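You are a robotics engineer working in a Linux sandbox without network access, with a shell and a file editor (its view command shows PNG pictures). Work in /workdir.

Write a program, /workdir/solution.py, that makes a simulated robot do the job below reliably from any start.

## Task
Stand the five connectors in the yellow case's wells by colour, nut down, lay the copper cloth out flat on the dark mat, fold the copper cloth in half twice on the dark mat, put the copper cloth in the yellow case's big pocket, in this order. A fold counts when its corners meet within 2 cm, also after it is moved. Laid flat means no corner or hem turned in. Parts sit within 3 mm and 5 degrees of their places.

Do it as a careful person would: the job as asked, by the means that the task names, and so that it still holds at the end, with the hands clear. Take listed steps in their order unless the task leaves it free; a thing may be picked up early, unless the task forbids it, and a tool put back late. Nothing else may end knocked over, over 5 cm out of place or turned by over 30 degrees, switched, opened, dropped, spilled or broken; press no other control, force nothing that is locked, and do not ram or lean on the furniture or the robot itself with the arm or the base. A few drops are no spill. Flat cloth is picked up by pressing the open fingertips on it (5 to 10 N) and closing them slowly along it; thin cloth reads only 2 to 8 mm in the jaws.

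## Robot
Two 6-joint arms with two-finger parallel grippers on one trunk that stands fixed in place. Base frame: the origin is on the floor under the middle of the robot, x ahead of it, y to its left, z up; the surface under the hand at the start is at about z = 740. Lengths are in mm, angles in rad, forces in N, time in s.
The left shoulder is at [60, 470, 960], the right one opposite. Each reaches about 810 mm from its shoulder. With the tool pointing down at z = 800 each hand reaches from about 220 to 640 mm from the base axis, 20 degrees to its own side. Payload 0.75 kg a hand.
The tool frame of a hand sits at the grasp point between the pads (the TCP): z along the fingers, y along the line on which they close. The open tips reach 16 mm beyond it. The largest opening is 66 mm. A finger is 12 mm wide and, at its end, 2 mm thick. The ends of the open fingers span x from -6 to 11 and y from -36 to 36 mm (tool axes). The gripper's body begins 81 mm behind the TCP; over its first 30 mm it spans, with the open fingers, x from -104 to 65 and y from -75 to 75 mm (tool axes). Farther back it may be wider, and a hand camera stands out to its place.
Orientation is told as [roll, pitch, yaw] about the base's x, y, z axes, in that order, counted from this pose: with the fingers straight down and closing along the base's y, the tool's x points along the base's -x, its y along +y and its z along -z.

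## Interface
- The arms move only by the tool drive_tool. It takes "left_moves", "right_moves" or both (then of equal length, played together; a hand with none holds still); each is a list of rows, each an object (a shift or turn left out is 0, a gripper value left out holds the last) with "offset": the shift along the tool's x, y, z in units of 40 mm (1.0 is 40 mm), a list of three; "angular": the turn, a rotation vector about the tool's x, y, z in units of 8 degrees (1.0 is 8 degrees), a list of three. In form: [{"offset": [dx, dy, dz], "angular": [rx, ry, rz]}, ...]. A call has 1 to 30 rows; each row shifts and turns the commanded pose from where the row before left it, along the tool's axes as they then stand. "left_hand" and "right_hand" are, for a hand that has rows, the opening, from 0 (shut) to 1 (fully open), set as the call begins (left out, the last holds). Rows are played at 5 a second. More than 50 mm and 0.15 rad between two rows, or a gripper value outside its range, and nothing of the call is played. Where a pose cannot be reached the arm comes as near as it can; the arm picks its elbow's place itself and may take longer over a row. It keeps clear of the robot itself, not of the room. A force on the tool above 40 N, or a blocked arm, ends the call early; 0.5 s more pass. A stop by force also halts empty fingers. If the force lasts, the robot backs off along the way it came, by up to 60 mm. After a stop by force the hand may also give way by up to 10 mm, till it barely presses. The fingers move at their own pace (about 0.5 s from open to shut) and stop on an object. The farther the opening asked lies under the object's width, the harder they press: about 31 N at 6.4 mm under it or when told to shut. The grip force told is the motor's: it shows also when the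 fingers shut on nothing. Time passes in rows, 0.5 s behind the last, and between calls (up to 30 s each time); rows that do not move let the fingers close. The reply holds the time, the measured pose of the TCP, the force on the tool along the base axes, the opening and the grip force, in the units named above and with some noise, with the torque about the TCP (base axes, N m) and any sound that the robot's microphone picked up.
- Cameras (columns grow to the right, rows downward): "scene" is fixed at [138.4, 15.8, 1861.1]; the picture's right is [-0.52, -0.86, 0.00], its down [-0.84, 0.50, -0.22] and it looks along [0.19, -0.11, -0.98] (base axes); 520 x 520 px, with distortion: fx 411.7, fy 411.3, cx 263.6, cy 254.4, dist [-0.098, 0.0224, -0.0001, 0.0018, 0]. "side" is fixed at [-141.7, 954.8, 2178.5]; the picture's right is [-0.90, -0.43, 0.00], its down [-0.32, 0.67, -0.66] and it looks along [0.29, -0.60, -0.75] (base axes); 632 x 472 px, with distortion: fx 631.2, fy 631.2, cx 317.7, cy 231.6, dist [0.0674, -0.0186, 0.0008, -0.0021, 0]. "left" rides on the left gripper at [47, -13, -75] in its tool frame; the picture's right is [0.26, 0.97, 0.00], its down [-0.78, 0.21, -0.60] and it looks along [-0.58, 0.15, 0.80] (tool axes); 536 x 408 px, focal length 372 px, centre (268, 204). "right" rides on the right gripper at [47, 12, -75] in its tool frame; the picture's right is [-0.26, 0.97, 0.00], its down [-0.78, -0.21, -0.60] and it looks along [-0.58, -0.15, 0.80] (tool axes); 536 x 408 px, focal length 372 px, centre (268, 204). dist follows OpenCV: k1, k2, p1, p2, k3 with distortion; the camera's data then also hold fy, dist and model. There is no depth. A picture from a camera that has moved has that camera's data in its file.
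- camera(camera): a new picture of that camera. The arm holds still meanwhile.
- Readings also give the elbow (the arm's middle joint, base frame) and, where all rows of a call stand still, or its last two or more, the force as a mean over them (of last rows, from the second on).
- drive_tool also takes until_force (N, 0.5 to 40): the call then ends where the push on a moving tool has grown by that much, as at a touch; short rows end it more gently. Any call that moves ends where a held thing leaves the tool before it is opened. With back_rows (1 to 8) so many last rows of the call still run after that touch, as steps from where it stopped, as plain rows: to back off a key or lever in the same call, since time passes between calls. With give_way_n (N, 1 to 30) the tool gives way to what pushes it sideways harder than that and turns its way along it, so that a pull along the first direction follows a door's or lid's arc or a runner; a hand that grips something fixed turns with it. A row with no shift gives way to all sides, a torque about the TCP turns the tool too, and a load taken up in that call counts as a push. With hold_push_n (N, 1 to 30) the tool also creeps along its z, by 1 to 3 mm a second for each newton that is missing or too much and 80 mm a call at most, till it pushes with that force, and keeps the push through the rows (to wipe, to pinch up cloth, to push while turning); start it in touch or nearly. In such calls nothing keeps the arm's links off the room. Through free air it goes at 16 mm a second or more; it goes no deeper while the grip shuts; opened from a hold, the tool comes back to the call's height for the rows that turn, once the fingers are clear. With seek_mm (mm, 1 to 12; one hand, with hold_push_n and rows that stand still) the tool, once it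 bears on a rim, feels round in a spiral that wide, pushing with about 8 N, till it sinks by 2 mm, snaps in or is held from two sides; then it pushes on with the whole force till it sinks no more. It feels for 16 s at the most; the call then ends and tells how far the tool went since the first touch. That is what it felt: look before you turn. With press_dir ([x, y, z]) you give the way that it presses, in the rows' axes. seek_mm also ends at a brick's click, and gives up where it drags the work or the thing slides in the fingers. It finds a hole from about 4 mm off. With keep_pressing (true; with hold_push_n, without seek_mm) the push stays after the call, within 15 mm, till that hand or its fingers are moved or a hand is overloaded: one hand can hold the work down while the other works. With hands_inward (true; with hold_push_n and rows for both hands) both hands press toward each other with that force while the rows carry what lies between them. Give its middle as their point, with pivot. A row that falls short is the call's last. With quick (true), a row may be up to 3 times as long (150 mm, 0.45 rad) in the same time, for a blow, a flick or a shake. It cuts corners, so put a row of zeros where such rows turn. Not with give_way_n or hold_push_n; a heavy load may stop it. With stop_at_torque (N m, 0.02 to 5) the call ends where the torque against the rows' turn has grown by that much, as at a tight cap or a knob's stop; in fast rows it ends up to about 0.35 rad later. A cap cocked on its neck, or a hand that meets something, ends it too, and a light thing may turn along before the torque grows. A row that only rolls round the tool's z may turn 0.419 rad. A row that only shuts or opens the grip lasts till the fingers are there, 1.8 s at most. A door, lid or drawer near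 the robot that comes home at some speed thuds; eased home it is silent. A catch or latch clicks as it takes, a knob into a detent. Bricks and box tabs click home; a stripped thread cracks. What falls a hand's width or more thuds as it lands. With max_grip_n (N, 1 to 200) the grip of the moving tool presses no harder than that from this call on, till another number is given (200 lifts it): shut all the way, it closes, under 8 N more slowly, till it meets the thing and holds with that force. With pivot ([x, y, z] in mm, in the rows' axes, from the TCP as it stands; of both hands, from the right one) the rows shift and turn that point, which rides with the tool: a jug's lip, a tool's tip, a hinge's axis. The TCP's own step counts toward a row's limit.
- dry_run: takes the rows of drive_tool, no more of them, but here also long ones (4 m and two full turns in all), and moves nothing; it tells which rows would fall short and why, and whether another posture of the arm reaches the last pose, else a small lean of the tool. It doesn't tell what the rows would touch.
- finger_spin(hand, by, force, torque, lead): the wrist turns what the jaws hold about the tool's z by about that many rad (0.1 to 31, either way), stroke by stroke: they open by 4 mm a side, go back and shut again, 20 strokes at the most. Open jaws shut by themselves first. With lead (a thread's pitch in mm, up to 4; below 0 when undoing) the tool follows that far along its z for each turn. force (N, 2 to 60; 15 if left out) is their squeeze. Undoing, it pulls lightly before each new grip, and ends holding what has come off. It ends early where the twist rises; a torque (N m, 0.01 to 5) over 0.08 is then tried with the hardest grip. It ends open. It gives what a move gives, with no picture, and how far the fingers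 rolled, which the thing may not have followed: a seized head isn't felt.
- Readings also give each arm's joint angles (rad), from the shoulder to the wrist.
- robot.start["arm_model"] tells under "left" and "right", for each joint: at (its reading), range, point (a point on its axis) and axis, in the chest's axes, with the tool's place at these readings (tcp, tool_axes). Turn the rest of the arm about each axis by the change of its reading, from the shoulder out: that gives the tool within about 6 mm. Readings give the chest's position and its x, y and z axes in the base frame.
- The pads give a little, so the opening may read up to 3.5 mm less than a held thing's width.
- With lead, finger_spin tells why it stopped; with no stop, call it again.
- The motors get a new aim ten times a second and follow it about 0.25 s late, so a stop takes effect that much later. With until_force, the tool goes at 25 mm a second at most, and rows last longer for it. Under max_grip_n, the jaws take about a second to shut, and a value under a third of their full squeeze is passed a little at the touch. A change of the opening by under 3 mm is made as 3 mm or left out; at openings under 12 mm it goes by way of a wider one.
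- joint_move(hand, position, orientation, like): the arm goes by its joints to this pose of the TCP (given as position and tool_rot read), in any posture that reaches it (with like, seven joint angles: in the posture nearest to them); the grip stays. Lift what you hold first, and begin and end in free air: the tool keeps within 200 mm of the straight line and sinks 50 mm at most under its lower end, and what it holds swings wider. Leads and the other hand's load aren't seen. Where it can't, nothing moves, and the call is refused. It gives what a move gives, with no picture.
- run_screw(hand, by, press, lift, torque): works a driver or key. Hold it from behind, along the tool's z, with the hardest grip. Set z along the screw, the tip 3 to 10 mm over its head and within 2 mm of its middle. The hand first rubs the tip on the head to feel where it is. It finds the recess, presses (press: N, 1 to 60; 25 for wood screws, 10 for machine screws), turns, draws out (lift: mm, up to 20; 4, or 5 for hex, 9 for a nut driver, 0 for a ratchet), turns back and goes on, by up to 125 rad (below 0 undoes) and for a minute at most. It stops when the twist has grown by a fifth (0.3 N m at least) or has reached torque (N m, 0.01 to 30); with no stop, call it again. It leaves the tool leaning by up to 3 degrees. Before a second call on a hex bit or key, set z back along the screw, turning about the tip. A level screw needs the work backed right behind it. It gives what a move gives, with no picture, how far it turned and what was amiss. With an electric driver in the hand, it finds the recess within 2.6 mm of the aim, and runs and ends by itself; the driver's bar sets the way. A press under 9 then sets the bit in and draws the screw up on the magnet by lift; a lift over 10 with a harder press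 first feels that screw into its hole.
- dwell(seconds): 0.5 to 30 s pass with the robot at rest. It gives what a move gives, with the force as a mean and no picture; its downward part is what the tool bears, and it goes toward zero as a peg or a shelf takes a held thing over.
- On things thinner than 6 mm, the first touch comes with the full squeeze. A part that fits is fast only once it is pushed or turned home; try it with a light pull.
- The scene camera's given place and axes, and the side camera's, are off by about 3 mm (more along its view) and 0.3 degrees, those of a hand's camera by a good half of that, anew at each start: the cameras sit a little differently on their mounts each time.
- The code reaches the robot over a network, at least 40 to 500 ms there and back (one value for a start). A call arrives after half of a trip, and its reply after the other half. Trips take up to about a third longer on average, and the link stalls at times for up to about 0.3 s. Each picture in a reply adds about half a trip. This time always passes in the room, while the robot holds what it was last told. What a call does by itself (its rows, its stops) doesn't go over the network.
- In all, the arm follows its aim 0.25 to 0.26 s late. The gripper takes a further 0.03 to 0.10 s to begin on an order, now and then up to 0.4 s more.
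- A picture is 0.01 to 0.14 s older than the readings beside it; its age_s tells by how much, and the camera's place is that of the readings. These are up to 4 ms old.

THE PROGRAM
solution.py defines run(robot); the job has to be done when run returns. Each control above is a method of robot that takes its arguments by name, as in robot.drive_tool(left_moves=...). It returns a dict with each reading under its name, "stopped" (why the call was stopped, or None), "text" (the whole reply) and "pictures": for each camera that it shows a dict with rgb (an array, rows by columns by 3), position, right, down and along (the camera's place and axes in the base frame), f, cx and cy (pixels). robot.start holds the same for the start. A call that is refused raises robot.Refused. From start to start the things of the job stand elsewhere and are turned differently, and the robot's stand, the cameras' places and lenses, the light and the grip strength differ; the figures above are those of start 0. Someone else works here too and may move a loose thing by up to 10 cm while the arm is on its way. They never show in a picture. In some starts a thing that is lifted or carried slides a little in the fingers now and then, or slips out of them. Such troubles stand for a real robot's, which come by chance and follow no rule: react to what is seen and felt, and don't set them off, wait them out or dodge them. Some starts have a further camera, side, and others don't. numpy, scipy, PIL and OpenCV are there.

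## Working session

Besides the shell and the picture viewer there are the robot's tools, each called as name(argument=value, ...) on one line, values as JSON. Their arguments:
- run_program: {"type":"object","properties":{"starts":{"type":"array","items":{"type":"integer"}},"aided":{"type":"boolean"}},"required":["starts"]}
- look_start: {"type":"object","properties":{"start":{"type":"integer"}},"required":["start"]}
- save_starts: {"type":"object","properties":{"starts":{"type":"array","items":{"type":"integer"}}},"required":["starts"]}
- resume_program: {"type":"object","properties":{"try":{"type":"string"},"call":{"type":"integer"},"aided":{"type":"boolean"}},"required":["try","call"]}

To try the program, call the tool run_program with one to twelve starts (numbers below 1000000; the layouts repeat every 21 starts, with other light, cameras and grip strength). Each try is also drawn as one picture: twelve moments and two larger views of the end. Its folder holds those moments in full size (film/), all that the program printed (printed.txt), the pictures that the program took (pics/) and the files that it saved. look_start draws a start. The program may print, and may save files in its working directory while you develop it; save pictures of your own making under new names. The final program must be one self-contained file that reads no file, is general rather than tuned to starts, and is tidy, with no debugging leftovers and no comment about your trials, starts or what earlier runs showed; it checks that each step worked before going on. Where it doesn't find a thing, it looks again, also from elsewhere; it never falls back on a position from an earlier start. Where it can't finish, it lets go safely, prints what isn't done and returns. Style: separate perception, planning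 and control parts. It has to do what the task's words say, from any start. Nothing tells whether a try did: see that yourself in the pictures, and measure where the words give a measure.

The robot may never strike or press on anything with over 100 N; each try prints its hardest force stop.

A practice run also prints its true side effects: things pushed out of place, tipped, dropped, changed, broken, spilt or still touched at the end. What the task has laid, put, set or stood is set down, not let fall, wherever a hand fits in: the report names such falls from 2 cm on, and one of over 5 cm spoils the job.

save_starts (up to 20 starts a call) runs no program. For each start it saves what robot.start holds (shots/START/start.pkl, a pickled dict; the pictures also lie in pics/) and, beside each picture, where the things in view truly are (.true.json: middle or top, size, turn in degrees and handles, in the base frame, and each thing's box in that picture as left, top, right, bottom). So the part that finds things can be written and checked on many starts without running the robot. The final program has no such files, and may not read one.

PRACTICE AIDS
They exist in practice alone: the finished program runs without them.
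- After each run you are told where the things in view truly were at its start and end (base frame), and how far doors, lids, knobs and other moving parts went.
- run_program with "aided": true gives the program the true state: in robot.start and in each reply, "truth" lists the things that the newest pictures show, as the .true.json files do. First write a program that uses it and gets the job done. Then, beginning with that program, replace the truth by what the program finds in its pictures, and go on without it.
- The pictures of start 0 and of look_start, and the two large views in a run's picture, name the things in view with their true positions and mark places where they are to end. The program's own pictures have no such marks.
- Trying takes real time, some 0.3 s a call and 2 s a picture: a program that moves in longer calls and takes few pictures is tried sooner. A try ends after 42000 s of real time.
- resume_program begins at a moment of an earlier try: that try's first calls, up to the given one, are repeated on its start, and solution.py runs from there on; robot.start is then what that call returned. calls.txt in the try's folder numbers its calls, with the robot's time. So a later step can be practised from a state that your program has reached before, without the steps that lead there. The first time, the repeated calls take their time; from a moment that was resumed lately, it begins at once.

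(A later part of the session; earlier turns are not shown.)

```bash
cd /workdir; cat src/80_cloth.py
```

```text
# ======================================================================================
# Control: the cloth
# ======================================================================================

SIDE = {"left": 1, "right": -1}
SLOW_GRIP, FIRM_GRIP = 7.8, 25.0
SLOW_JAW_STEP = 1.65
SAME_FACE, OTHER_FACE = 1, -1


class Pinch:
    """A way to pinch up an edge: the inner finger stands on cloth of that bulk, the outer one sweeps the mat.

    depth is how far the middle between the open fingers lies inside the edge.
    """

    def __init__(self, gap, depth, push, bulk=0.0, most_tilt=0.0):
        self.gap, self.depth, self.push, self.bulk, self.most_tilt = gap, depth, push, bulk, most_tilt

    def tilt(self, gap):
        """The tilt that keeps the outer finger down at that opening."""
        return min(np.arcsin(min(1.0, self.bulk / max(gap, 1.0))), self.most_tilt) + 1.5 * DEG

    def sweep(self, gap, outer, count):
        """Rows that keep the inner fingertip still while the fingers close. outer: the sign of the way outward."""
        def about_inner(opening):
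            return frame(np.eye(3), (0, -outer * opening / 2, TIP))

        frames = [np.eye(4)]
        for k in range(1, count + 1):
            opening = max(0.0, gap - 2 * SLOW_JAW_STEP * k)
            roll = twist(np.r_[outer * (self.tilt(opening) - self.tilt(gap)), 0, 0, 0, 0, 0])
            frames.append(about_inner(gap + 6) @ roll @ np.linalg.inv(about_inner(opening)))
        return steps_through(frames)


# Pinches that are tried one after another till one holds.
ONE_LAYER = [Pinch(38, 12, 5), Pinch(46, 16, 5), Pinch(56, 21, 6)]
FOUR_LAYERS = [Pinch(42, 4, 6, 6.5, 0.33), Pinch(60, 18, 7, 6.5, 0.33)]
# Ridge pinches: opening, push.
RIDGES = [(42, 7), (46, 8.5)]
CREASE_RIDGES = [(44, 8.5), (46, 10)]


def in_reach(poses):
    if any(p is None for p in poses.values()):
        raise Setback("the cloth is out of reach")
    return poses


class Hold:
    """How a hand holds a tip: its yaw and lean at the pinch, the way to its outer finger, where on
    the flat cloth the fingertips are, counted from the tip, and which face is to come up."""

    SLIP = 3.5

    def __init__(self, p, gap, tip):
        self.yaw, self.lean, self.face = p[3], p[4:], SAME_FACE
        self.outer = left_of(way(p[3])) * np.sign(left_of(way(p[3])) @ tip.outward)
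        self.skew = wrap(heading(self.outer) - heading(tip.outward))
        offset = moved(frame_of(p), TIP * UP)[:2] - (gap / 2 - self.SLIP) * self.outer - tip.xy
        self.depth, self.aside = -offset @ tip.outward, offset @ left_of(tip.outward)

    def place(self, tip):
        """Where the fingertips are when the held tip lies there."""
        return tip.xy - self.depth * tip.outward + self.face * self.aside * left_of(tip.outward)

    def turn(self, outward):
        """The turn of the hand after which the held tip lies that way."""
        return wrap(heading(self.face * turned(outward, self.face * self.skew)) - heading(self.outer))


class Handling:
    """Takes, carries and lays the cloth."""

    # The fingers let go low and tilted outward: a tip that was bent upright would stay raised.
    LAY_TILT, LAY_HEIGHT = 0.6, 17.0
    CREEP = 1.0

    def __init__(self, job):
        self.job, self.rig, self.arms = job, job.rig, job.rig.arms
        self.held = {}

    def shape(self):
        return self.job.first_seen(Shape.seen_in, "cloth", [hand for hand in HANDS if hand not in self.held])

    def floor(self, hand, xy=None):
        """The height at which this hand meets what lies under the cloth."""
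        z = MAT_Z if xy is None else support_z(xy, self.job.mat, self.job.case)
        return z + self.job.touch[HANDS.index(hand)]

    def holds(self, hand):
        return 0.9 < self.rig.gap(hand) < 20

    def tips(self, hand):
        return moved(self.rig.tool(hand), TIP * UP)

    def move(self, stations, **options):
        """Leads the hands through stations (hand: pose)."""
        stopped = self.rig.glide({hand: [station[hand] for station in stations] for hand in stations[0]}, **options)
        if stopped and stopped != OUT_OF_REACH:
            raise Setback(stopped)

    def carry(self, stations, **options):
        self.move(stations, **options)
        if not all(self.holds(hand) for hand in stations[0]):
            raise Setback("the cloth has left the fingers")

    def hover(self, poses):
        """Brings the open hands to these poses from above."""
        over = {hand: self.arms[hand].reaching(p[:2], 870, p[3], p[4:]) for hand, p in poses.items()}
        near = all(norm(self.rig.pose(hand)[:2] - p[:2]) < 75 for hand, p in poses.items())
        self.move([over] * (not near) + [poses], pace=25 if near else 45, gaps=dict.fromkeys(poses, FULL_GAP), rest=1)

    def pinch_poses(self, spots, pinch):
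        return in_reach({hand: pinch_pose(self.arms[hand], tip.flat(), self.floor(hand, tip.xy) + pinch.bulk / 2,
                                          pinch.depth, pinch.tilt(pinch.gap)) for hand, tip in spots.items()})

    def locate(self, spots, poses):
        """Looks at each tip from two places over its pinch."""
        views = {hand: [] for hand in spots}
        for inward in (50, 0):
            self.hover({hand: backed(poses[hand], 50) - np.r_[inward * tip.outward + 14 * way(poses[hand][3]), 0, 0, 0, 0]
                        for hand, tip in spots.items()})
            for hand in spots:
                views[hand].append(self.rig.look(hand))
        found = {hand: tip_in_space(*views[hand], tip, self.floor(hand, tip.xy), 32) for hand, tip in spots.items()}
        if None in found.values():
            raise Setback("a corner is not where it was")
        return found

    def take(self, spots, pinches=ONE_LAYER, aimed=True):
        """Pinches a tip with each hand; if aimed, where the hand's camera shows it."""
        spots, waiting = dict(spots), list(spots)
        for pinch in pinches:
            if aimed:
                seeking = {hand: spots[hand] for hand in waiting}
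                spots.update(self.locate(seeking, self.pinch_poses(seeking, pinch)))
            poses = self.pinch_poses({hand: spots[hand] for hand in waiting}, pinch)
            self.hover({hand: backed(p, 42) for hand, p in poses.items()})
            self.rig.descend(poses, [30, 20], backed)
            for hand in waiting if aimed else []:
                seen = tip_near(self.rig.look(hand), spots[hand], self.floor(hand, spots[hand].xy), 10) or spots[hand]
                poses[hand][:2] += seen.xy - spots[hand].xy
                spots[hand] = seen
            self.touch_down(poses, pinch.gap, pinch.push)
            self.held.update({hand: Hold(self.rig.pose(hand), pinch.gap, spots[hand].flat()) for hand in waiting})
            self.shut(waiting, pinch.push, pinch)
            waiting = self.empty_handed(waiting)
            if not waiting:
                return spots
        raise Setback("the fingers get no hold on the cloth")

    def ridge_poses(self, spots, lean=0.0):
        return in_reach({hand: ridge_pose(self.arms[hand], spot, self.floor(hand, spot.xy), lean)
                         for hand, spot in spots.items()})

    def take_ridges(self, spots, lean=0.0, ridges=RIDGES):
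        """Pinches a ridge of the upper layer with each hand, with as much cloth from either side."""
        waiting = list(spots)
        for gap, push in ridges:
            poses = self.ridge_poses({hand: spots[hand] for hand in waiting}, lean)
            self.rig.descend(poses, [30, 20], backed)
            self.touch_down(poses, gap, push)
            self.held.update({hand: Hold(self.rig.pose(hand), gap, spots[hand]) for hand in waiting})
            self.shut(waiting, push)
            waiting = self.empty_handed(waiting)
            if not waiting:
                return
        raise Setback("the fingers get no hold on the cloth")

    def empty_handed(self, hands):
        """Opens and lifts those of the hands that have shut on nothing. Gives them."""
        empty = [hand for hand in hands if not self.holds(hand)]
        if empty:
            self.rig.still(empty, 1, gaps=dict.fromkeys(empty, 20))
            self.move([self.lift_off(empty, 40)])
        return empty

    def touch_down(self, poses, gap, push):
        """Presses the open fingertips down at these poses. Under the load they creep away from the shoulder."""
        rig = self.rig
        poses = {hand: p - np.r_[self.CREEP * way(self.arms[hand].bearing(p)), 0, 0, 0, 0] for hand, p in poses.items()}
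        for height in (12, 10, 9):
            rig.descend(poses, [height], gaps=dict.fromkeys(poses, gap))
            if all(norm(rig.pose(hand)[:2] - p[:2]) < 2.5 for hand, p in poses.items()):
                break
        rig.descend(poses, [3, -2])
        for _ in range(3):
            rig.still(poses, 4, hold_push_n=push)
            heights = {hand: rig.pose(hand)[2] - p[2] for hand, p in poses.items()}
            if max(heights.values()) < 6:
                break
        for hand, height in heights.items():
            self.job.touch[HANDS.index(hand)] += 0.3 * np.clip(height, -3, 3)

    def shut(self, hands, push, pinch=None):
        """Closes slowly; with the hands at rest, or moving as a pinch at an edge calls for."""
        count = int(max(self.rig.gap(hand) for hand in hands) / 2 / SLOW_JAW_STEP) + 4
        rows = dict.fromkeys(hands, [np.zeros(6)] * count)
        for hand in hands if pinch else []:
            outer = np.sign(self.rig.tool(hand)[:2, 1] @ self.held[hand].outer)
            rows[hand] = pinch.sweep(self.rig.gap(hand), outer, count)
        shut = dict.fromkeys(hands, 0)
        self.rig.drive(rows, gaps=shut, hold_push_n=push, max_grip_n=SLOW_GRIP)
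        self.rig.still(hands, 2, gaps=shut, hold_push_n=push, max_grip_n=FIRM_GRIP)

    def station(self, places, height, turns, leans=None):
        """Poses with the fingertips that high over the mat, each hand turned from its yaw at the pinch."""
        poses = {}
        for hand, xy in places.items():
            arm = self.arms[hand]
            yaw = np.clip(self.held[hand].yaw + turns[hand], arm.bearing(xy) - 2.3, arm.bearing(xy) + 2.3)
            poses[hand] = arm.reaching(xy, self.floor(hand) + height, yaw, leans[hand] if leans else (0.0, 0.0))
        return poses

    def over(self, targets, height, tilt=0.0, shift=(0.0, 0.0)):
        """Poses that have the held tips over their targets."""
        return self.station({hand: self.held[hand].place(tip) + shift for hand, tip in targets.items()}, height,
                            {hand: self.held[hand].turn(tip.outward) for hand, tip in targets.items()},
                            {hand: -tilt * tip.outward for hand, tip in targets.items()})

    def lift_off(self, hands, height=30):
        return {hand: raised(self.rig.pose(hand), height) for hand in hands}

    def release(self, poses, gap=22):
        """Comes down to the poses, opens and draws the fingers back, so that nothing is taken along."""
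        self.rig.descend(poses, [12, 5, 0])
        self.rig.still(poses, 1, gaps=dict.fromkeys(poses, gap))
        away = {hand: withdrawn(p, 40) for hand, p in poses.items()}
        self.move([away, {hand: raised(p, 30) for hand, p in away.items()}], pace=12)
        for hand in poses:
            del self.held[hand]

    def let_go(self):
        """Lowers whatever the hands still hold to the mat, and opens them."""
        holding = [hand for hand in self.held if self.holds(hand)]
        places = {hand: self.tips(hand)[:2] for hand in holding}
        if any(self.tips(hand)[2] > MAT_Z + 40 for hand in holding):
            middle = np.mean(list(places.values()), 0)
            shift = np.clip((420, self.job.mat[1] / 2) - middle, -400, 400)
            turns = dict.fromkeys(holding, 0.0)
            places = {hand: xy + shift for hand, xy in places.items()}
            height = max(self.tips(hand)[2] for hand in holding) - MAT_Z
            self.rig.glide({hand: [self.station({hand: xy}, z, turns)[hand] for z in (max(height, 130), 30)]
                            for hand, xy in places.items()}, pace=20)
        self.rig.still(HANDS, 2, gaps=dict.fromkeys(HANDS, 40))
        self.held = {}


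class Spreading(Handling):
    """Lays the cloth out flat."""

    EDGE_HEIGHT = 40.0
    # A roll is this long only if it hangs from a corner.
    FULL_ROLL = 365.0

    def fetch(self, shape):
        """Takes the cloth by its middle, wherever it is, and lays it in a heap on the left of the mat."""
        spot = shape.core()
        hand = min(HANDS, key=lambda hand: norm(spot - self.arms[hand].shoulder[:2]))
        spots = {hand: Tip(spot, spot - self.arms[hand].shoulder[:2])}
        self.hover({hand: backed(self.ridge_poses(spots)[hand], 60)})
        self.take_ridges(spots)
        heap = np.array([380.0, 30.0 + 90 * (hand == "left")])
        self.carry([self.lift_off([hand]), self.station({hand: spot}, 340, {hand: 0.0}),
                    self.station({hand: heap + (0, 60)}, 340, {hand: 0.0})], pace=25)
        self.release(self.station({hand: heap}, 45, {hand: 0.0}), 40)

    def open_out(self, shape):
        """From a heap by way of a roll and a triangle, which show the corners one after the other."""
        tip = best_tip(self.arms["left"], shape)
        x = max(340, self.job.mat[0] - 108)
        for tries_left in (2, 1, 0):
            if not self.held:
                self.take({"left": tip})
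            self.draw_out(shape.middle, x)
            shape = self.shape()
            tip = shape.farthest((0.0, -1.0))
            if hangs_over(shape, self.job.mat):
                x += 45
                continue
            if norm(tip.xy - self.tips("left")[:2]) > self.FULL_ROLL or not tries_left:
                break
            self.release({"left": raised(self.rig.pose("left"), MAT_Z + self.LAY_HEIGHT - self.tips("left")[2])})
        self.take({"right": tip})
        corner = self.lay_triangle()
        neighbours = [tip for tip in self.shape().tips()
                      if -55 < norm(tip.xy - corner.xy) - CLOTH_SIDE < 35 and tip.xy[0] < corner.xy[0] - 120]
        if not neighbours:
            raise Setback("no second corner shows")
        self.take({"left": neighbours[0]})
        self.lay_by_edge()

    def draw_out(self, start, x):
        """Hangs the cloth from the left hand and draws it out to the left: a corner ends up as its tail."""
        hold, leftward = self.held["left"], way(np.pi / 2)
        yaw_as_it_lay, hold.face = hold.yaw + hold.turn(leftward), OTHER_FACE
        if abs(yaw_as_it_lay) < abs(hold.yaw + hold.turn(leftward)):
            hold.face = SAME_FACE

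        def station(xy, height, share=1.0):
            return self.station({"left": xy}, height, {"left": share * hold.turn(leftward)})

        self.carry([self.lift_off(["left"]), station(start, 250, 0.4), station((x + 20, 180), 475, 0.8),
                    station((x, -75), 470)], pace=30, rest=4)
        self.carry([station((x, y), height) for y, height in ((-55, 390), (95, 250), (300, 60), (385, 30))], pace=24)

    def lay_triangle(self):
        """Lifts the roll by both ends and lays it so that its loose corners point to the robot.

        The right hand keeps its corner. Gives where that lies.
        """
        half = norm(self.tips("left") - self.tips("right")) / 2 - 2
        middle = np.array([545, self.job.mat[1] / 2 + 50])
        ends = {hand: Tip(middle, (0, SIDE[hand])).inside(-half - self.held[hand].depth) for hand in HANDS}

        def over(shift, height, tilt=0.0):
            return self.over(ends, height, tilt, shift)

        self.carry([self.lift_off(HANDS), over((-205, 80), 170), over((-250, 0), 290)], pace=24, rest=4)
        self.carry([over((-235, 0), 215), over((-45, 0), 50, 0.3), over((0, 0), 26, 0.5)], pace=20)
        self.release(self.over({"left": ends["left"]}, self.LAY_HEIGHT, self.LAY_TILT))
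        return ends["right"]

    def lay_again(self, shape):
        corners = shape.corners()
        spots = self.take(best_edge(self.arms, zip(corners, corners[1:] + corners[:1]), shape))
        for hold in self.held.values():
            hold.face = OTHER_FACE if turns_over(spots, shape) else SAME_FACE
        self.lay_by_edge()

    def lay_by_edge(self):
        """Hangs the cloth from two neighbouring corners and lays it toward the robot, its far hem dragging."""
        middle = cloth_place(self.job.mat)
        targets = {hand: Tip(middle + (-CLOTH_SIDE / 2, SIDE[hand] * CLOTH_SIDE / 2), (-1, SIDE[hand])) for hand in HANDS}

        def over(run, height, tilt=0.0):
            return self.over(targets, height, tilt, (run, 0))

        start, first = self.lift_off(HANDS), over(200, 300)
        half_way = {hand: (start[hand] + first[hand]) / 2 for hand in HANDS}
        self.carry([start, half_way, first, over(300, 345)], pace=25, rest=2)
        self.carry([over(run, height) for run, height in ((240, 270), (150, 215), (40, 215), (10, 345))], pace=28)
        farthest = min(370, self.job.mat[0] + MAT_HALF - targets["left"].xy[0] - 18)
        self.carry([over(farthest, 340)], pace=25, rest=4)
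        height = self.EDGE_HEIGHT
        steps = (farthest - 35, 285), (235, 262), (130, 190), (45, 55 + height, 0.2), (14, 17 + height, 0.45)
        self.carry([over(*step) for step in steps], pace=20)
        self.release(over(0, height, self.LAY_TILT))

    def smooth(self, shape):
        """One hand holds the cloth down, while the other one flattens what is turned in or up on its side."""
        for hand, other in (HANDS, HANDS[::-1]):
            dents = [dent for dent in shape.dents(MOST_DENT) if SIDE[hand] * (dent.xy[1] - shape.middle[1]) > 0]
            if dents:
                self.pin_down(other, shape.middle + (0, 100 * SIDE[other]))
            for dent in dents:
                self.brush(hand, dent)

    def pin_down(self, hand, xy):
        """Presses the cloth to the mat there with one hand, while the other one makes room."""
        other = HANDS[1 - HANDS.index(hand)]
        pin = self.arms[hand].reaching(xy, self.floor(hand), self.arms[hand].bearing(xy))
        aside = (xy[0] - 60, xy[1] + 260 * SIDE[other])
        waiting = self.arms[other].reaching(aside, self.floor(other) + 70, self.arms[other].bearing(aside))
        lifted = {hand: self.lift_off([hand], 45 * (self.tips(hand)[2] < 850))[hand] for hand in HANDS}
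        self.move([lifted, {hand: raised(pin, 50), other: waiting}], pace=40, gaps=dict.fromkeys(HANDS, 8))
        self.rig.descend({hand: pin}, [25, 10, 0])
        self.rig.still([hand], 4, hold_push_n=8, keep_pressing=True)

    def brush(self, hand, dent):
        """Passes outward just above the cloth, which turns a flap back, and presses the flap down."""
        arm = self.arms[hand]
        yaw = arm.bearing(dent.xy) + wrap(heading(dent.outward) - arm.bearing(dent.xy), np.pi / 2)

        def over(run, height):
            return {hand: arm.reaching(dent.xy + run * dent.outward, self.floor(hand) + height, yaw)}

        runs = np.linspace(-dent.flaw - 24, dent.flaw - 5, 4)
        self.move([over(runs[0] - 14, 45)], pace=35)
        self.rig.descend(over(runs[0] - 7, 0), [25, 12])
        for run in runs:
            self.rig.settle(over(run, 4))
        self.rig.settle(over(runs[-1], -1))
        self.rig.still([hand], 4, hold_push_n=3)
        self.move([self.lift_off([hand], 45)], pace=25)


class Folding(Handling):
    """Folds the flat cloth twice and puts it into the pocket.

    For a fold the hands lift the cloth by the line of the crease, so that its halves hang
    side by side, and lay them down together.
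    """

    # The way down: how far the hands are short of their landing, their height, the share of their tilt.
    DRAPE = [(202, 164, 0.0), (182, 140, 0.0), (130, 112, 0.0), (65, 70, 0.3), (15, 30, 0.8), (0, 12, 1.0)]
    # On a bared hem the fingers stand with their outer edges; later they lean on to make room for the far hand.
    ON_EDGE = 0.42
    LEANING_BACK = np.array([0.74, 0.0])
    PEEL = 18.0
    FAR_SHIFT = -6.0
    TOW_PINCHES = STOW_PINCHES = FOUR_LAYERS

    def find_hems(self, hems, lean=0.0, pinch=None):
        """The hems as the hands' cameras show them from over their pinches."""
        poses = self.pinch_poses(hems, pinch) if pinch else self.ridge_poses(hems, lean)
        self.hover({hand: backed(p, 42) for hand, p in poses.items()})
        found = {hand: hem_near(self.rig.look(hand), hem, self.floor(hand)) for hand, hem in hems.items()}
        if None in found.values():
            raise Setback("a hem is not where it was")
        return found

    def peel(self, hem):
        """Slides the upper layer back from the open hem, for a pinch takes one layer only."""
        start, finish = (self.ridge_poses({"left": hem.inside(depth)}, self.ON_EDGE) for depth in (9, 9 + self.PEEL))
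        self.rig.descend(start, [30, 20], backed)
        self.touch_down(start, 42, 5)
        self.rig.slide("left", start["left"], finish["left"], 5)
        self.move([self.lift_off(["left"], 30)], pace=30)

    def take_lower_layer(self, hem):
        """The left hand takes the lower layer at the open hem, on which the upper one then rides, and leans back."""
        def station(xy, height):
            return self.station({"left": xy}, height, {"left": 0.0}, {"left": self.held["left"].lean})

        self.peel(self.find_hems({"left": hem}, self.ON_EDGE)["left"])
        for _ in range(3):
            hem = self.find_hems({"left": hem}, self.ON_EDGE)["left"]
            self.take_ridges({"left": hem.inside(5.5)}, self.ON_EDGE)
            xy = self.tips("left")[:2]
            self.held["left"].lean = self.LEANING_BACK
            self.carry([station(xy, 24)], pace=12)
            self.rig.settle(station(xy, 27))
            if not lies_at(self.rig.look("left"), hem, self.floor("left")):
                return
            self.release(station(xy - 12 * hem.outward, 8), 42)
        raise Setback("the fingers get no hold on the lower layer")

    def drape(self, ends, trailing, tilts, aside=0.0):
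        """Lifts the cloth and lays it so that it trails behind the hands, which come in from aside."""
        turns = dict.fromkeys(ends, 0.0)

        def station(places, height, share):
            leans = {hand: self.held[hand].lean + share * np.array(tilts[hand]) for hand in ends}
            return self.station(places, height, turns, leans)

        def over(run, height, share):
            shift = run * trailing + aside * np.clip((run - 130) / 70, 0, 1) * left_of(trailing)
            return station({hand: xy + shift for hand, xy in ends.items()}, height, share)

        hanging, *sinking, landed = (over(*step) for step in self.DRAPE)
        lifted = station({hand: self.tips(hand)[:2] for hand in ends}, 178, 0.0)
        self.carry([self.lift_off(ends, 25), lifted, hanging], pace=16, rest=3)
        self.carry(sinking, pace=16)
        self.release(landed)

    def halve(self, shape):
        """The first fold: its crease comes to lie across the mat, away from the robot."""
        right, _, left, _ = side_middles(shape.frame())
        hems = self.find_hems({"left": left, "right": right})
        self.take_ridges({hand: hem.inside(10) for hand, hem in hems.items()})
        half = norm(self.tips("left") - self.tips("right")) / 2 + 1
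        middle = strip_place(self.job.mat)
        self.drape({hand: middle + (0, SIDE[hand] * half) for hand in HANDS}, way(np.pi), dict.fromkeys(HANDS, (-0.3, 0)))

    def quarter(self, shape):
        """The second fold: its crease comes to lie toward the case."""
        _, far, _, near = side_middles(shape.frame())
        self.take_lower_layer(near)
        far = self.find_hems({"right": far})["right"]
        self.take_ridges({"right": far.inside(13).shifted(self.FAR_SHIFT * left_of(far.outward))}, ridges=CREASE_RIDGES)
        span = norm(self.tips("left") - self.tips("right")) + 1
        end = packet_place(self.job.case)
        self.drape({"left": end, "right": end + (span, 0)}, way(np.pi / 2), {"left": (-0.3, 0.3), "right": (0, 0.28)}, end[0] - 320)

    def take_packet(self, shape, forward, pinches):
        """Takes the packet by the middle of its last fold, where no layer can be missed.

        Gives a function for the poses in which that fold faces forward.
        """
        def station(xy, height, tilt=0.0):
            return self.station({"right": xy}, height, {"right": self.held["right"].turn(forward)},
                                {"right": -tilt * forward})

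        self.take(self.find_hems({"right": side_middles(shape.frame())[0]}, pinch=pinches[0]), pinches, aimed=False)
        return station

    def square_up(self, shape):
        """Tows the packet over the mat with its fold raised, so that its layers pull straight."""
        entry = pocket_entry(self.job.case)
        station = self.take_packet(shape, entry.outward, self.TOW_PINCHES)
        start = self.tips("right")[:2]
        end = start + np.clip((entry.inside(88).xy - start) * (0.3, 1), -150, 40)
        path = [station(start + share * (end - start), height) for share, height in ((0.3, 68), (0.65, 72))]
        self.carry([self.lift_off(["right"], 25), *path, station(end - 14 * entry.outward, 32, 0.2)], pace=12)
        self.release(station(end, 14, 0.3), 30)

    def stow(self, shape):
        """Tows the packet into the pocket."""
        self.job.find_landmarks()
        entry = pocket_entry(self.job.case)
        inward = entry.outward
        station = self.take_packet(shape, inward, self.STOW_PINCHES)
        start = self.tips("right")[:2]

        def beyond_wall(run, height, tilt=0.0):
            return station(entry.xy + run * inward + 10 * np.clip(1 - run / 150, 0, 1) * left_of(inward), height, tilt)

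        way_left = (entry.xy - start) @ inward
        run_up = [station(start + 0.4 * (entry.xy - start), 45)] * int(way_left > 60)
        over_wall = [beyond_wall(run, height) for run, height in ((-20, 72), (40, 70), (100, 55)) if run > 15 - way_left]
        self.carry([self.lift_off(["right"], 25), *run_up, *over_wall, beyond_wall(172, 28)], pace=12)
        self.release(beyond_wall(182, 16, 0.3), 30)
```

```bash
cd /workdir; cat src/10_geometry.py src/35_cloth.py
```

```text
"""Packs a range test kit: five connectors into their wells, then the copper cloth,
spread out and folded twice on the mat, into the big pocket.

Parts: geometry, perception, planning, control, and the job that ties them together.
Lengths are in mm, angles in rad. A pose is [x, y, z, yaw, lean_x, lean_y]: the place of
the TCP, the heading of the hand, and the way and angle by which the fingers lean.
"""
import itertools

import cv2
import numpy as np
from scipy import ndimage
from scipy.optimize import least_squares
from scipy.spatial.transform import Rotation

# ======================================================================================
# Geometry
# ======================================================================================

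HANDS = ("left", "right")
UP = np.array([0.0, 0.0, 1.0])
FINGERS_DOWN = np.diag([-1.0, 1.0, -1.0])
TIP = 16.0
FINGER_HALF = 6.0
FULL_GAP = 66.0
DEG = np.pi / 180

TABLE_Z = 740.0
MAT_Z = 742.0
MAT_HALF = 205.0
CASE_HALF = np.array([145.0, 113.0])
CASE_RIM_Z = 774.0
POCKET_MIDDLE = np.array([30.5, 0.0])
POCKET_HALF = np.array([111.5, 110.0])
POCKET_Z = 744.0
RING_Z = 772.7
RING_OUTER = 17.5
RING_INNER = 12.3
WELL_FLOOR_Z = 750.0
CLOTH_SIDE = 320.0
WELLS = {"green": (-113.1, -87.05), "white": (-113.1, -43.95), "blue": (-113.1, 3.1),
         "orange": (-113.1, 44.15), "red": (-113.1, 85.15)}
SQUARE = np.array([[-1.0, -1.0], [1.0, -1.0], [1.0, 1.0], [-1.0, 1.0]])


def norm(v):
    return np.linalg.norm(v, axis=-1)


def unit(v):
    v = np.asarray(v, float)
    return v / np.maximum(norm(v), 1e-9)[..., None]


def wrap(angle, period=2 * np.pi):
    return (angle + period / 2) % period - period / 2


def heading(v):
    return np.arctan2(v[1], v[0])


def way(angle):
    return np.array([np.cos(angle), np.sin(angle)])


def left_of(v):
    return np.stack([-v[..., 1], v[..., 0]], -1)


def turned(v, angle):
    return np.cos(angle) * v + np.sin(angle) * left_of(v)


def at_height(xy, z):
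    xy = np.asarray(xy, float)[..., :2]
    return np.concatenate([xy, np.broadcast_to(z, xy.shape[:-1])[..., None]], -1)


def placed(place, points):
    """Points of a thing that stands at place = [x, y, yaw], in the base frame."""
    c, s = way(place[2])
    out = np.array(points, float)
    out[..., :2] = out[..., :2] @ np.array([[c, s], [-s, c]]) + place[:2]
    return out


def unplaced(place, points):
    c, s = way(place[2])
    return (np.asarray(points, float)[..., :2] - place[:2]) @ np.array([[c, -s], [s, c]])


def turn(rotvec):
    return cv2.Rodrigues(np.asarray(rotvec, float))[0]


def rotvec_of(matrix):
    return Rotation.from_matrix(matrix).as_rotvec()


def frame(rotation, origin):
    out = np.eye(4)
    out[:3, :3], out[:3, 3] = rotation, origin
    return out


def twist(x):
    return frame(turn(x[:3]), x[3:6])


def twist_of(transform):
    return np.r_[rotvec_of(transform[:3, :3]), transform[:3, 3]]


def steps_through(frames):
    """The twists that lead from each frame to the next."""
    return [twist_of(np.linalg.inv(a) @ b) for a, b in zip(frames, frames[1:])]


def moved(transform, points):
    return np.asarray(points, float) @ transform[:3, :3].T + transform[:3, 3]


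def pose(xy, z, yaw=0.0, lean=(0.0, 0.0)):
    return np.array([xy[0], xy[1], z, yaw, lean[0], lean[1]], float)


def raised(p, dz):
    return p + np.array([0, 0, dz, 0, 0, 0])


def frame_of(p):
    return frame(turn([p[5], -p[4], 0.0]) @ turn(p[3] * UP) @ FINGERS_DOWN, p[:3])


def pose_of(transform, near_yaw):
    fingers = transform[:3, 2]
    lean = unit(fingers[:2]) * np.arccos(np.clip(-fingers[2], -1, 1))
    upright = turn([-lean[1], lean[0], 0.0]) @ transform[:3, :3]
    yaw = near_yaw + wrap(heading(-upright[:2, 0]) - near_yaw)
    return pose(transform[:2, 3], transform[2, 3], yaw, lean)


def backed(p, distance):
    """The pose drawn back along its fingers."""
    return np.r_[p[:3] - distance * frame_of(p)[:3, 2], p[3:]]


def withdrawn(p, distance):
    """The pose drawn back along its pads, as steeply as they allow."""
    closing = frame_of(p)[:3, 1]
    return np.r_[p[:3] + distance * unit(UP - closing[2] * closing), p[3:]]


def by_tips(p):
    """The pose that puts the fingertips, not the TCP, at the place of p."""
    return backed(p, TIP)


def support_z(xy, mat, case):
    """The height of what a small thing would rest on there."""
    on_case = unplaced(case, xy)
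    if (np.abs(on_case - POCKET_MIDDLE) < POCKET_HALF).all():
        return POCKET_Z
    if (np.abs(on_case) < CASE_HALF).all():
        return RING_Z
    return MAT_Z if (np.abs(unplaced(mat, xy)) < MAT_HALF).all() else TABLE_Z


def most_lean_ahead(tips, yaw):
    """How far the fingers may lean along x there before the gripper nears the robot's plate."""
    return (tips[0] - 244 - 13 * abs(np.sin(yaw)) + 0.6 * max(0.0, tips[2] - 765)) / 103


class Setback(Exception):
    """A step did not work out; the job looks again and decides how to go on."""


class Arm:
    """Kinematics of one arm, and the errors by which it differs from its readings.

    errors: six joint offsets, a shift of the shoulder, a twist of the camera on its mount.
    """

    JOINTS = [0, 1, 3, 4, 5, 6]
    ERROR_SPREAD = np.array([0.03, 0.02, 0.02, 0.06, 0.04, 0.06, 8, 8, 6,
                             0.004, 0.004, 0.004, 2, 2, 2])

    def __init__(self, model, chest):
        def pick(key):
            return np.array(model[key], float)[self.JOINTS]

        self.zero, self.limits = pick("at"), pick("range")
        self.axes, self.points = unit(pick("axis")), pick("point") + chest
        axes = Rotation.from_matrix(np.array(model["tool_axes"]).T).as_matrix()
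        self.tool = frame(axes, np.array(model["tcp"]) + chest)
        self.shoulder = self.points[1]
        self.hand_length = norm(self.points[4] - self.tool[:3, 3])
        self.span = norm(self.points[2] - self.points[1]) + norm(self.points[4] - self.points[2])
        self.roll_sign = np.sign(self.axes[5] @ self.tool[:3, 2])
        self.errors = np.zeros(15)

    def chain(self, q):
        """Tool frame at the joint angles q, and the joints' axes and points there."""
        rotation, shift = np.eye(3), np.zeros(3)
        axes, points = np.empty((6, 3)), np.empty((6, 3))
        for j in range(6):
            axes[j], points[j] = rotation @ self.axes[j], rotation @ self.points[j] + shift
            rotation = rotation @ turn(self.axes[j] * (q[j] - self.zero[j]))
            shift = points[j] - rotation @ self.points[j]
        return frame(rotation, shift) @ self.tool, axes, points

    def correction(self, q, errors=None):
        """Takes a frame on the hand from where it is read to where it truly is."""
        errors = self.errors if errors is None else errors
        out = self.chain(q + errors[:6])[0] @ np.linalg.inv(self.chain(q)[0])
        out[:3, 3] += errors[6:9]
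        return out

    def true_camera(self, q, read_frame, errors=None):
        errors = self.errors if errors is None else errors
        return self.correction(q, errors) @ read_frame @ twist(errors[9:])

    def bearing(self, xy):
        return heading(np.asarray(xy)[:2] - self.shoulder[:2])

    def joints_for(self, p, margin=0.06):
        """Joint readings at which the tool truly has the pose p; None if out of reach."""
        goal = frame_of(p)
        goal[:3, 3] -= self.errors[6:9]
        wrist = goal[:3, 3] - self.hand_length * goal[:3, 2]
        if norm(wrist - self.shoulder) > self.span - 40 * margin - 1:
            return None
        bearing = self.bearing(wrist)
        q = np.array([bearing * self.axes[0, 2], 0.1, 1.7, 0.0, 1.2,
                      wrap(bearing - p[3]) * self.roll_sign])
        for _ in range(40):
            now, axes, points = self.chain(q)
            miss = np.r_[(goal[:3, 3] - now[:3, 3]) / 300, rotvec_of(goal[:3, :3] @ now[:3, :3].T)]
            if norm(miss) < 2e-4:
                q = q - self.errors[:6]
                inside = (q > self.limits[:, 0] + margin) & (q < self.limits[:, 1] - margin)
                return q if inside.all() and q[4] > 0.12 else None
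            jacobian = np.vstack([np.cross(axes, now[:3, 3] - points).T / 300, axes.T])
            step = np.linalg.solve(jacobian.T @ jacobian + 1e-5 * np.eye(6), jacobian.T @ miss)
            q = q + step * min(1.0, 0.5 / np.abs(step).max())
        return None

    def slack(self, p):
        """How much farther the arm could stretch in that pose."""
        return self.span - norm(moved(frame_of(p), -self.hand_length * UP) - self.errors[6:9] - self.shoulder)

    def takes(self, p):
        """Whether the arm has the pose with room to spare, off the robot's own plate and with the wrist bent."""
        tips = moved(frame_of(p), TIP * UP)
        if self.slack(p) < 14 or p[4] > most_lean_ahead(tips, p[3]) + 1e-6:
            return False
        q = self.joints_for(p)
        return q is not None and q[4] > 0.22 and abs(q[3]) < 1.5

    def reaching(self, xy, z, yaw, lean=(0.0, 0.0)):
        """A pose with the fingertips there, as near to that yaw and lean as the arm allows."""
        bearing = self.bearing(xy)
        for turn_share, lean_share in itertools.product((1.0, 0.8, 0.5, 0.0), np.linspace(1, 0, 13)):
            facing = bearing + turn_share * (yaw - bearing)
            for more in np.arange(0, 1.35, 0.03):
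                leaning = lean_share * np.asarray(lean) + more * way(bearing)
                leaning[0] = min(leaning[0], most_lean_ahead(at_height(xy, z), facing))
                p = by_tips(pose(xy, z, facing, leaning))
                if self.takes(p):
                    return p
                if self.slack(p) > 60:
                    break
        raise Setback("a place is out of reach")


# ======================================================================================
# Perception: the cloth
# ======================================================================================

TABLE = Plan((150, -660), (740, 640), 1.5)
SEEN_WIDER = 5.0


class Tip:
    """A pointed place on the cloth's outline.

    flaw is how far it is from a square corner, rise how high it stands over the table.
    """

    def __init__(self, xy, outward, flaw=0.0, rise=0.0):
        self.xy, self.outward, self.flaw, self.rise = np.asarray(xy, float), unit(outward), flaw, rise

    def shifted(self, by):
        return Tip(self.xy + by, self.outward, self.flaw, self.rise)

    def inside(self, depth):
        return self.shifted(-depth * self.outward)

    def flat(self):
        """The tip as it would lie if it were not raised."""
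        return Tip(self.xy + min(self.rise ** 2 / 40, self.rise) * self.outward, self.outward, self.flaw)


def copper_map(view, grid, z):
    """Where on a grid of points at that height the picture shows copper cloth."""
    pixels = view.project(at_height(grid, z))
    chroma = view.sample(view.chroma, pixels)
    redness = chroma[..., 0] - 0.45 * chroma[..., 1]
    seen = view.shows(pixels, none_of(DARK, RED, YELLOW))
    slate = ndimage.maximum_filter(view.labels == SLATE, 7)
    mask = seen & (redness > np.where(view.pick(slate, pixels, False), 0.14, 0.17))
    return cv2.morphologyEx(mask.astype(np.uint8), cv2.MORPH_OPEN, np.ones((3, 3)))


class Shape:
    """The cloth's outline from above, as points STEP mm apart, anticlockwise."""

    STEP = 2.0

    def __init__(self, contour):
        if cv2.contourArea(contour.astype(np.float32), True) < 0:
            contour = contour[::-1]
        contour = ndimage.gaussian_filter1d(contour, 1.2, axis=0, mode="wrap")
        closed = np.vstack([contour, contour[:1]])
        run = np.r_[0, np.cumsum(norm(np.diff(closed, axis=0)))]
        stations = np.arange(0, run[-1], self.STEP)
        self.points = np.stack([np.interp(stations, run, closed[:, k]) for k in (0, 1)], 1)
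        moments = cv2.moments(self.points.astype(np.float32))
        self.share = moments["m00"] / CLOTH_SIDE ** 2
        self.middle = np.array([moments["m10"], moments["m01"]]) / moments["m00"]

    @staticmethod
    def seen_in(view):
        """The largest patch of cloth on the table, or None."""
        contours, _ = cv2.findContours(copper_map(view, TABLE.xy, MAT_Z + 2), cv2.RETR_EXTERNAL, cv2.CHAIN_APPROX_NONE)
        largest = max(contours, key=cv2.contourArea, default=None)
        if largest is None or cv2.contourArea(largest) * TABLE.cell ** 2 < 0.05 * CLOTH_SIDE ** 2:
            return None
        return Shape(TABLE.to_xy(largest[:, 0]))

    def stretch(self, index, first, last):
        """The points from first to last mm along the outline from a point."""
        steps = np.arange(round(first / self.STEP), round(last / self.STEP) + 1)
        return self.points[(index + steps) % len(self.points)]

    def tip_at(self, index, leg=40):
        legs = [self.stretch(index, -leg, -8)[::-1], self.stretch(index, 8, leg)]
        ways = [unit(part[-4:].mean(0) - part[:4].mean(0)) for part in legs]
        bends = [np.abs((part - part.mean(0)) @ left_of(along)).max() for part, along in zip(legs, ways)]
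        angle = wrap(heading(ways[0]) - heading(ways[1]) - np.pi) + np.pi
        normals = left_of(np.array(ways))
        point = self.points[index]
        offsets = [(part.mean(0) - point) @ normal for part, normal in zip(legs, normals)]
        blunt = norm(np.linalg.lstsq(normals, offsets, rcond=0.1)[0])
        flaw = sum(bends) + max(0.0, blunt - 3) + 20 * abs(angle - np.pi / 2)
        outward = unit(point - self.stretch(index, -24, 24).mean(0))
        return Tip(point + 2.5 * outward, outward, flaw)

    def tips(self):
        """All pointed places, the most like a corner first."""
        before, after = (np.roll(self.points, k, 0) for k in (8, -8))
        bulge = ((self.points - before) * -left_of(unit(after - before))).sum(1)
        peaks = (bulge == ndimage.maximum_filter1d(bulge, 15, mode="wrap")) & (bulge > 4)
        return sorted((self.tip_at(index) for index in np.flatnonzero(peaks)), key=lambda tip: tip.flaw)

    def farthest(self, direction):
        return self.tip_at(int((self.points @ direction).argmax()))

    def core(self):
        """The place that lies deepest inside it."""
        low, high = self.points.min(0), self.points.max(0)
        return min(Plan(low, high, 10.0).xy.reshape(-1, 2), key=self.beyond)

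    def box(self):
        """The corners of the tightest rectangle round it, anticlockwise."""
        corners = cv2.boxPoints(cv2.minAreaRect(self.points.astype(np.float32))).astype(float)
        return corners[np.argsort(heading((corners - corners.mean(0)).T))]

    def corners(self):
        """The tips toward the rectangle's corners."""
        box = self.box()
        return [self.farthest(unit(box[k] - box[k - 1]) + unit(box[k] - box[k - 3])) for k in range(4)]

    def frame(self):
        """Where the outer lines of its four sides meet, anticlockwise from the near right."""
        box = self.box()
        normals, offsets = [], []
        for a, b in zip(np.roll(box, 1, 0), box):
            along = unit(b - a)
            run, depth = (self.points - a) @ along, (self.points - a) @ left_of(along)
            near = (depth < 45) & (np.abs(run / norm(b - a) - 0.5) < 0.38)
            run, depth, line = run[near], depth[near], np.zeros(2)
            for slack in (20, 10, 5, 3, 3) * int(near.sum() > 10):
                miss = depth - np.polyval(line, run)
                line = np.polyfit(run, depth, 1, w=1 / np.hypot(1, np.maximum(miss, -0.3 * miss) * 2 / slack))
            normals.append(left_of(along) - line[0] * along)
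            offsets.append(normals[-1] @ a + line[1])
        return np.array([np.linalg.solve([normals[k], normals[k - 3]], [offsets[k], offsets[k - 3]]) for k in range(4)])

    def beyond(self, xy):
        """How far a point lies outside the outline (below 0: inside)."""
        return -cv2.pointPolygonTest(self.points.astype(np.float32), (float(xy[0]), float(xy[1])), True)

    def dents(self, least):
        """Places where the outline falls short of its frame by more than that, the deepest first."""
        corners = self.frame()
        border = np.vstack([np.linspace(a, b, 40, endpoint=False) for a, b in zip(corners, np.roll(corners, -1, 0))])
        depths = np.array([self.beyond(xy) for xy in border])
        dents = []
        for k in np.argsort(-depths):
            if depths[k] > least and all(norm(border[k] - dent.xy) > 65 for dent in dents):
                inner = self.points[norm(self.points - border[k]) < depths[k] + 2].mean(0)
                dents.append(Tip(inner, border[k] - inner, flaw=depths[k]))
        return dents


def side_middles(corners):
    """The middles of a frame's sides with their ways outward: right, far, left, near."""
    middles = (corners + np.roll(corners, -1, 0)) / 2
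    return [Tip(middles[k], middles[k] - middles[k - 2]) for k in range(4)]


def side_lengths(corners):
    return norm(np.roll(corners, -1, 0) - corners)


def tip_near(view, tip, z, slack):
    """The tip as a hand's camera shows it from close by; None if it isn't within slack."""
    plan = Plan(tip.xy - 25 - slack, tip.xy + 25 + slack, 0.75)
    offsets = plan.xy[copper_map(view, plan.xy, z + tip.rise) > 0] - tip.xy
    along, across = offsets @ tip.outward, offsets @ left_of(tip.outward)
    near = (np.abs(across) < max(16, 0.7 * slack)) & (along > -10 - slack)
    if near.sum() < 40:
        return None
    reach = along[near] - 0.15 * np.abs(across[near])
    offset = offsets[near][reach > reach.max() - 0.8].mean(0)
    return tip.shifted(offset) if norm(offset) < slack else None


def tip_in_space(inner, outer, tip, z, slack):
    """The tip with its rise, from a view from over the cloth and one from over the tip."""
    first, second = (tip_near(view, Tip(tip.xy, tip.outward, tip.flaw), z, slack) for view in (inner, outer))
    if first is None or second is None:
        return second
    slopes = [(seen.xy - view.eye[:2]) / (view.eye[2] - z) for seen, view in ((first, inner), (second, outer))]
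    rise = np.clip((first.xy - second.xy) @ tip.outward / ((slopes[0] - slopes[1]) @ tip.outward), 0, 30)
    return Tip(second.xy - rise * slopes[1], tip.outward, tip.flaw, rise)


def hem_near(view, spot, z, slack=25):
    """The spot moved onto the hem as a hand's camera shows it; None if no hem is within slack."""
    runs, across = np.arange(-slack, slack, 0.5), np.arange(-22, 22.1, 2)
    grid = spot.xy + runs[None, :, None] * spot.outward + across[:, None, None] * left_of(spot.outward)
    ends = [runs[line > 0].max() for line in copper_map(view, grid, z) if line.any()]
    if len(ends) < 8 or np.median(ends) > slack - 2:
        return None
    return spot.shifted(np.median(ends) * spot.outward)


def lies_at(view, hem, z):
    """Whether cloth lies on the mat just inside that place of a hem."""
    runs, across = np.arange(4, 14, 0.5), np.arange(-12, 12.1, 1)
    grid = hem.xy - runs[None, :, None] * hem.outward + across[:, None, None] * left_of(hem.outward)
    return copper_map(view, grid, z).mean() > 0.5
```

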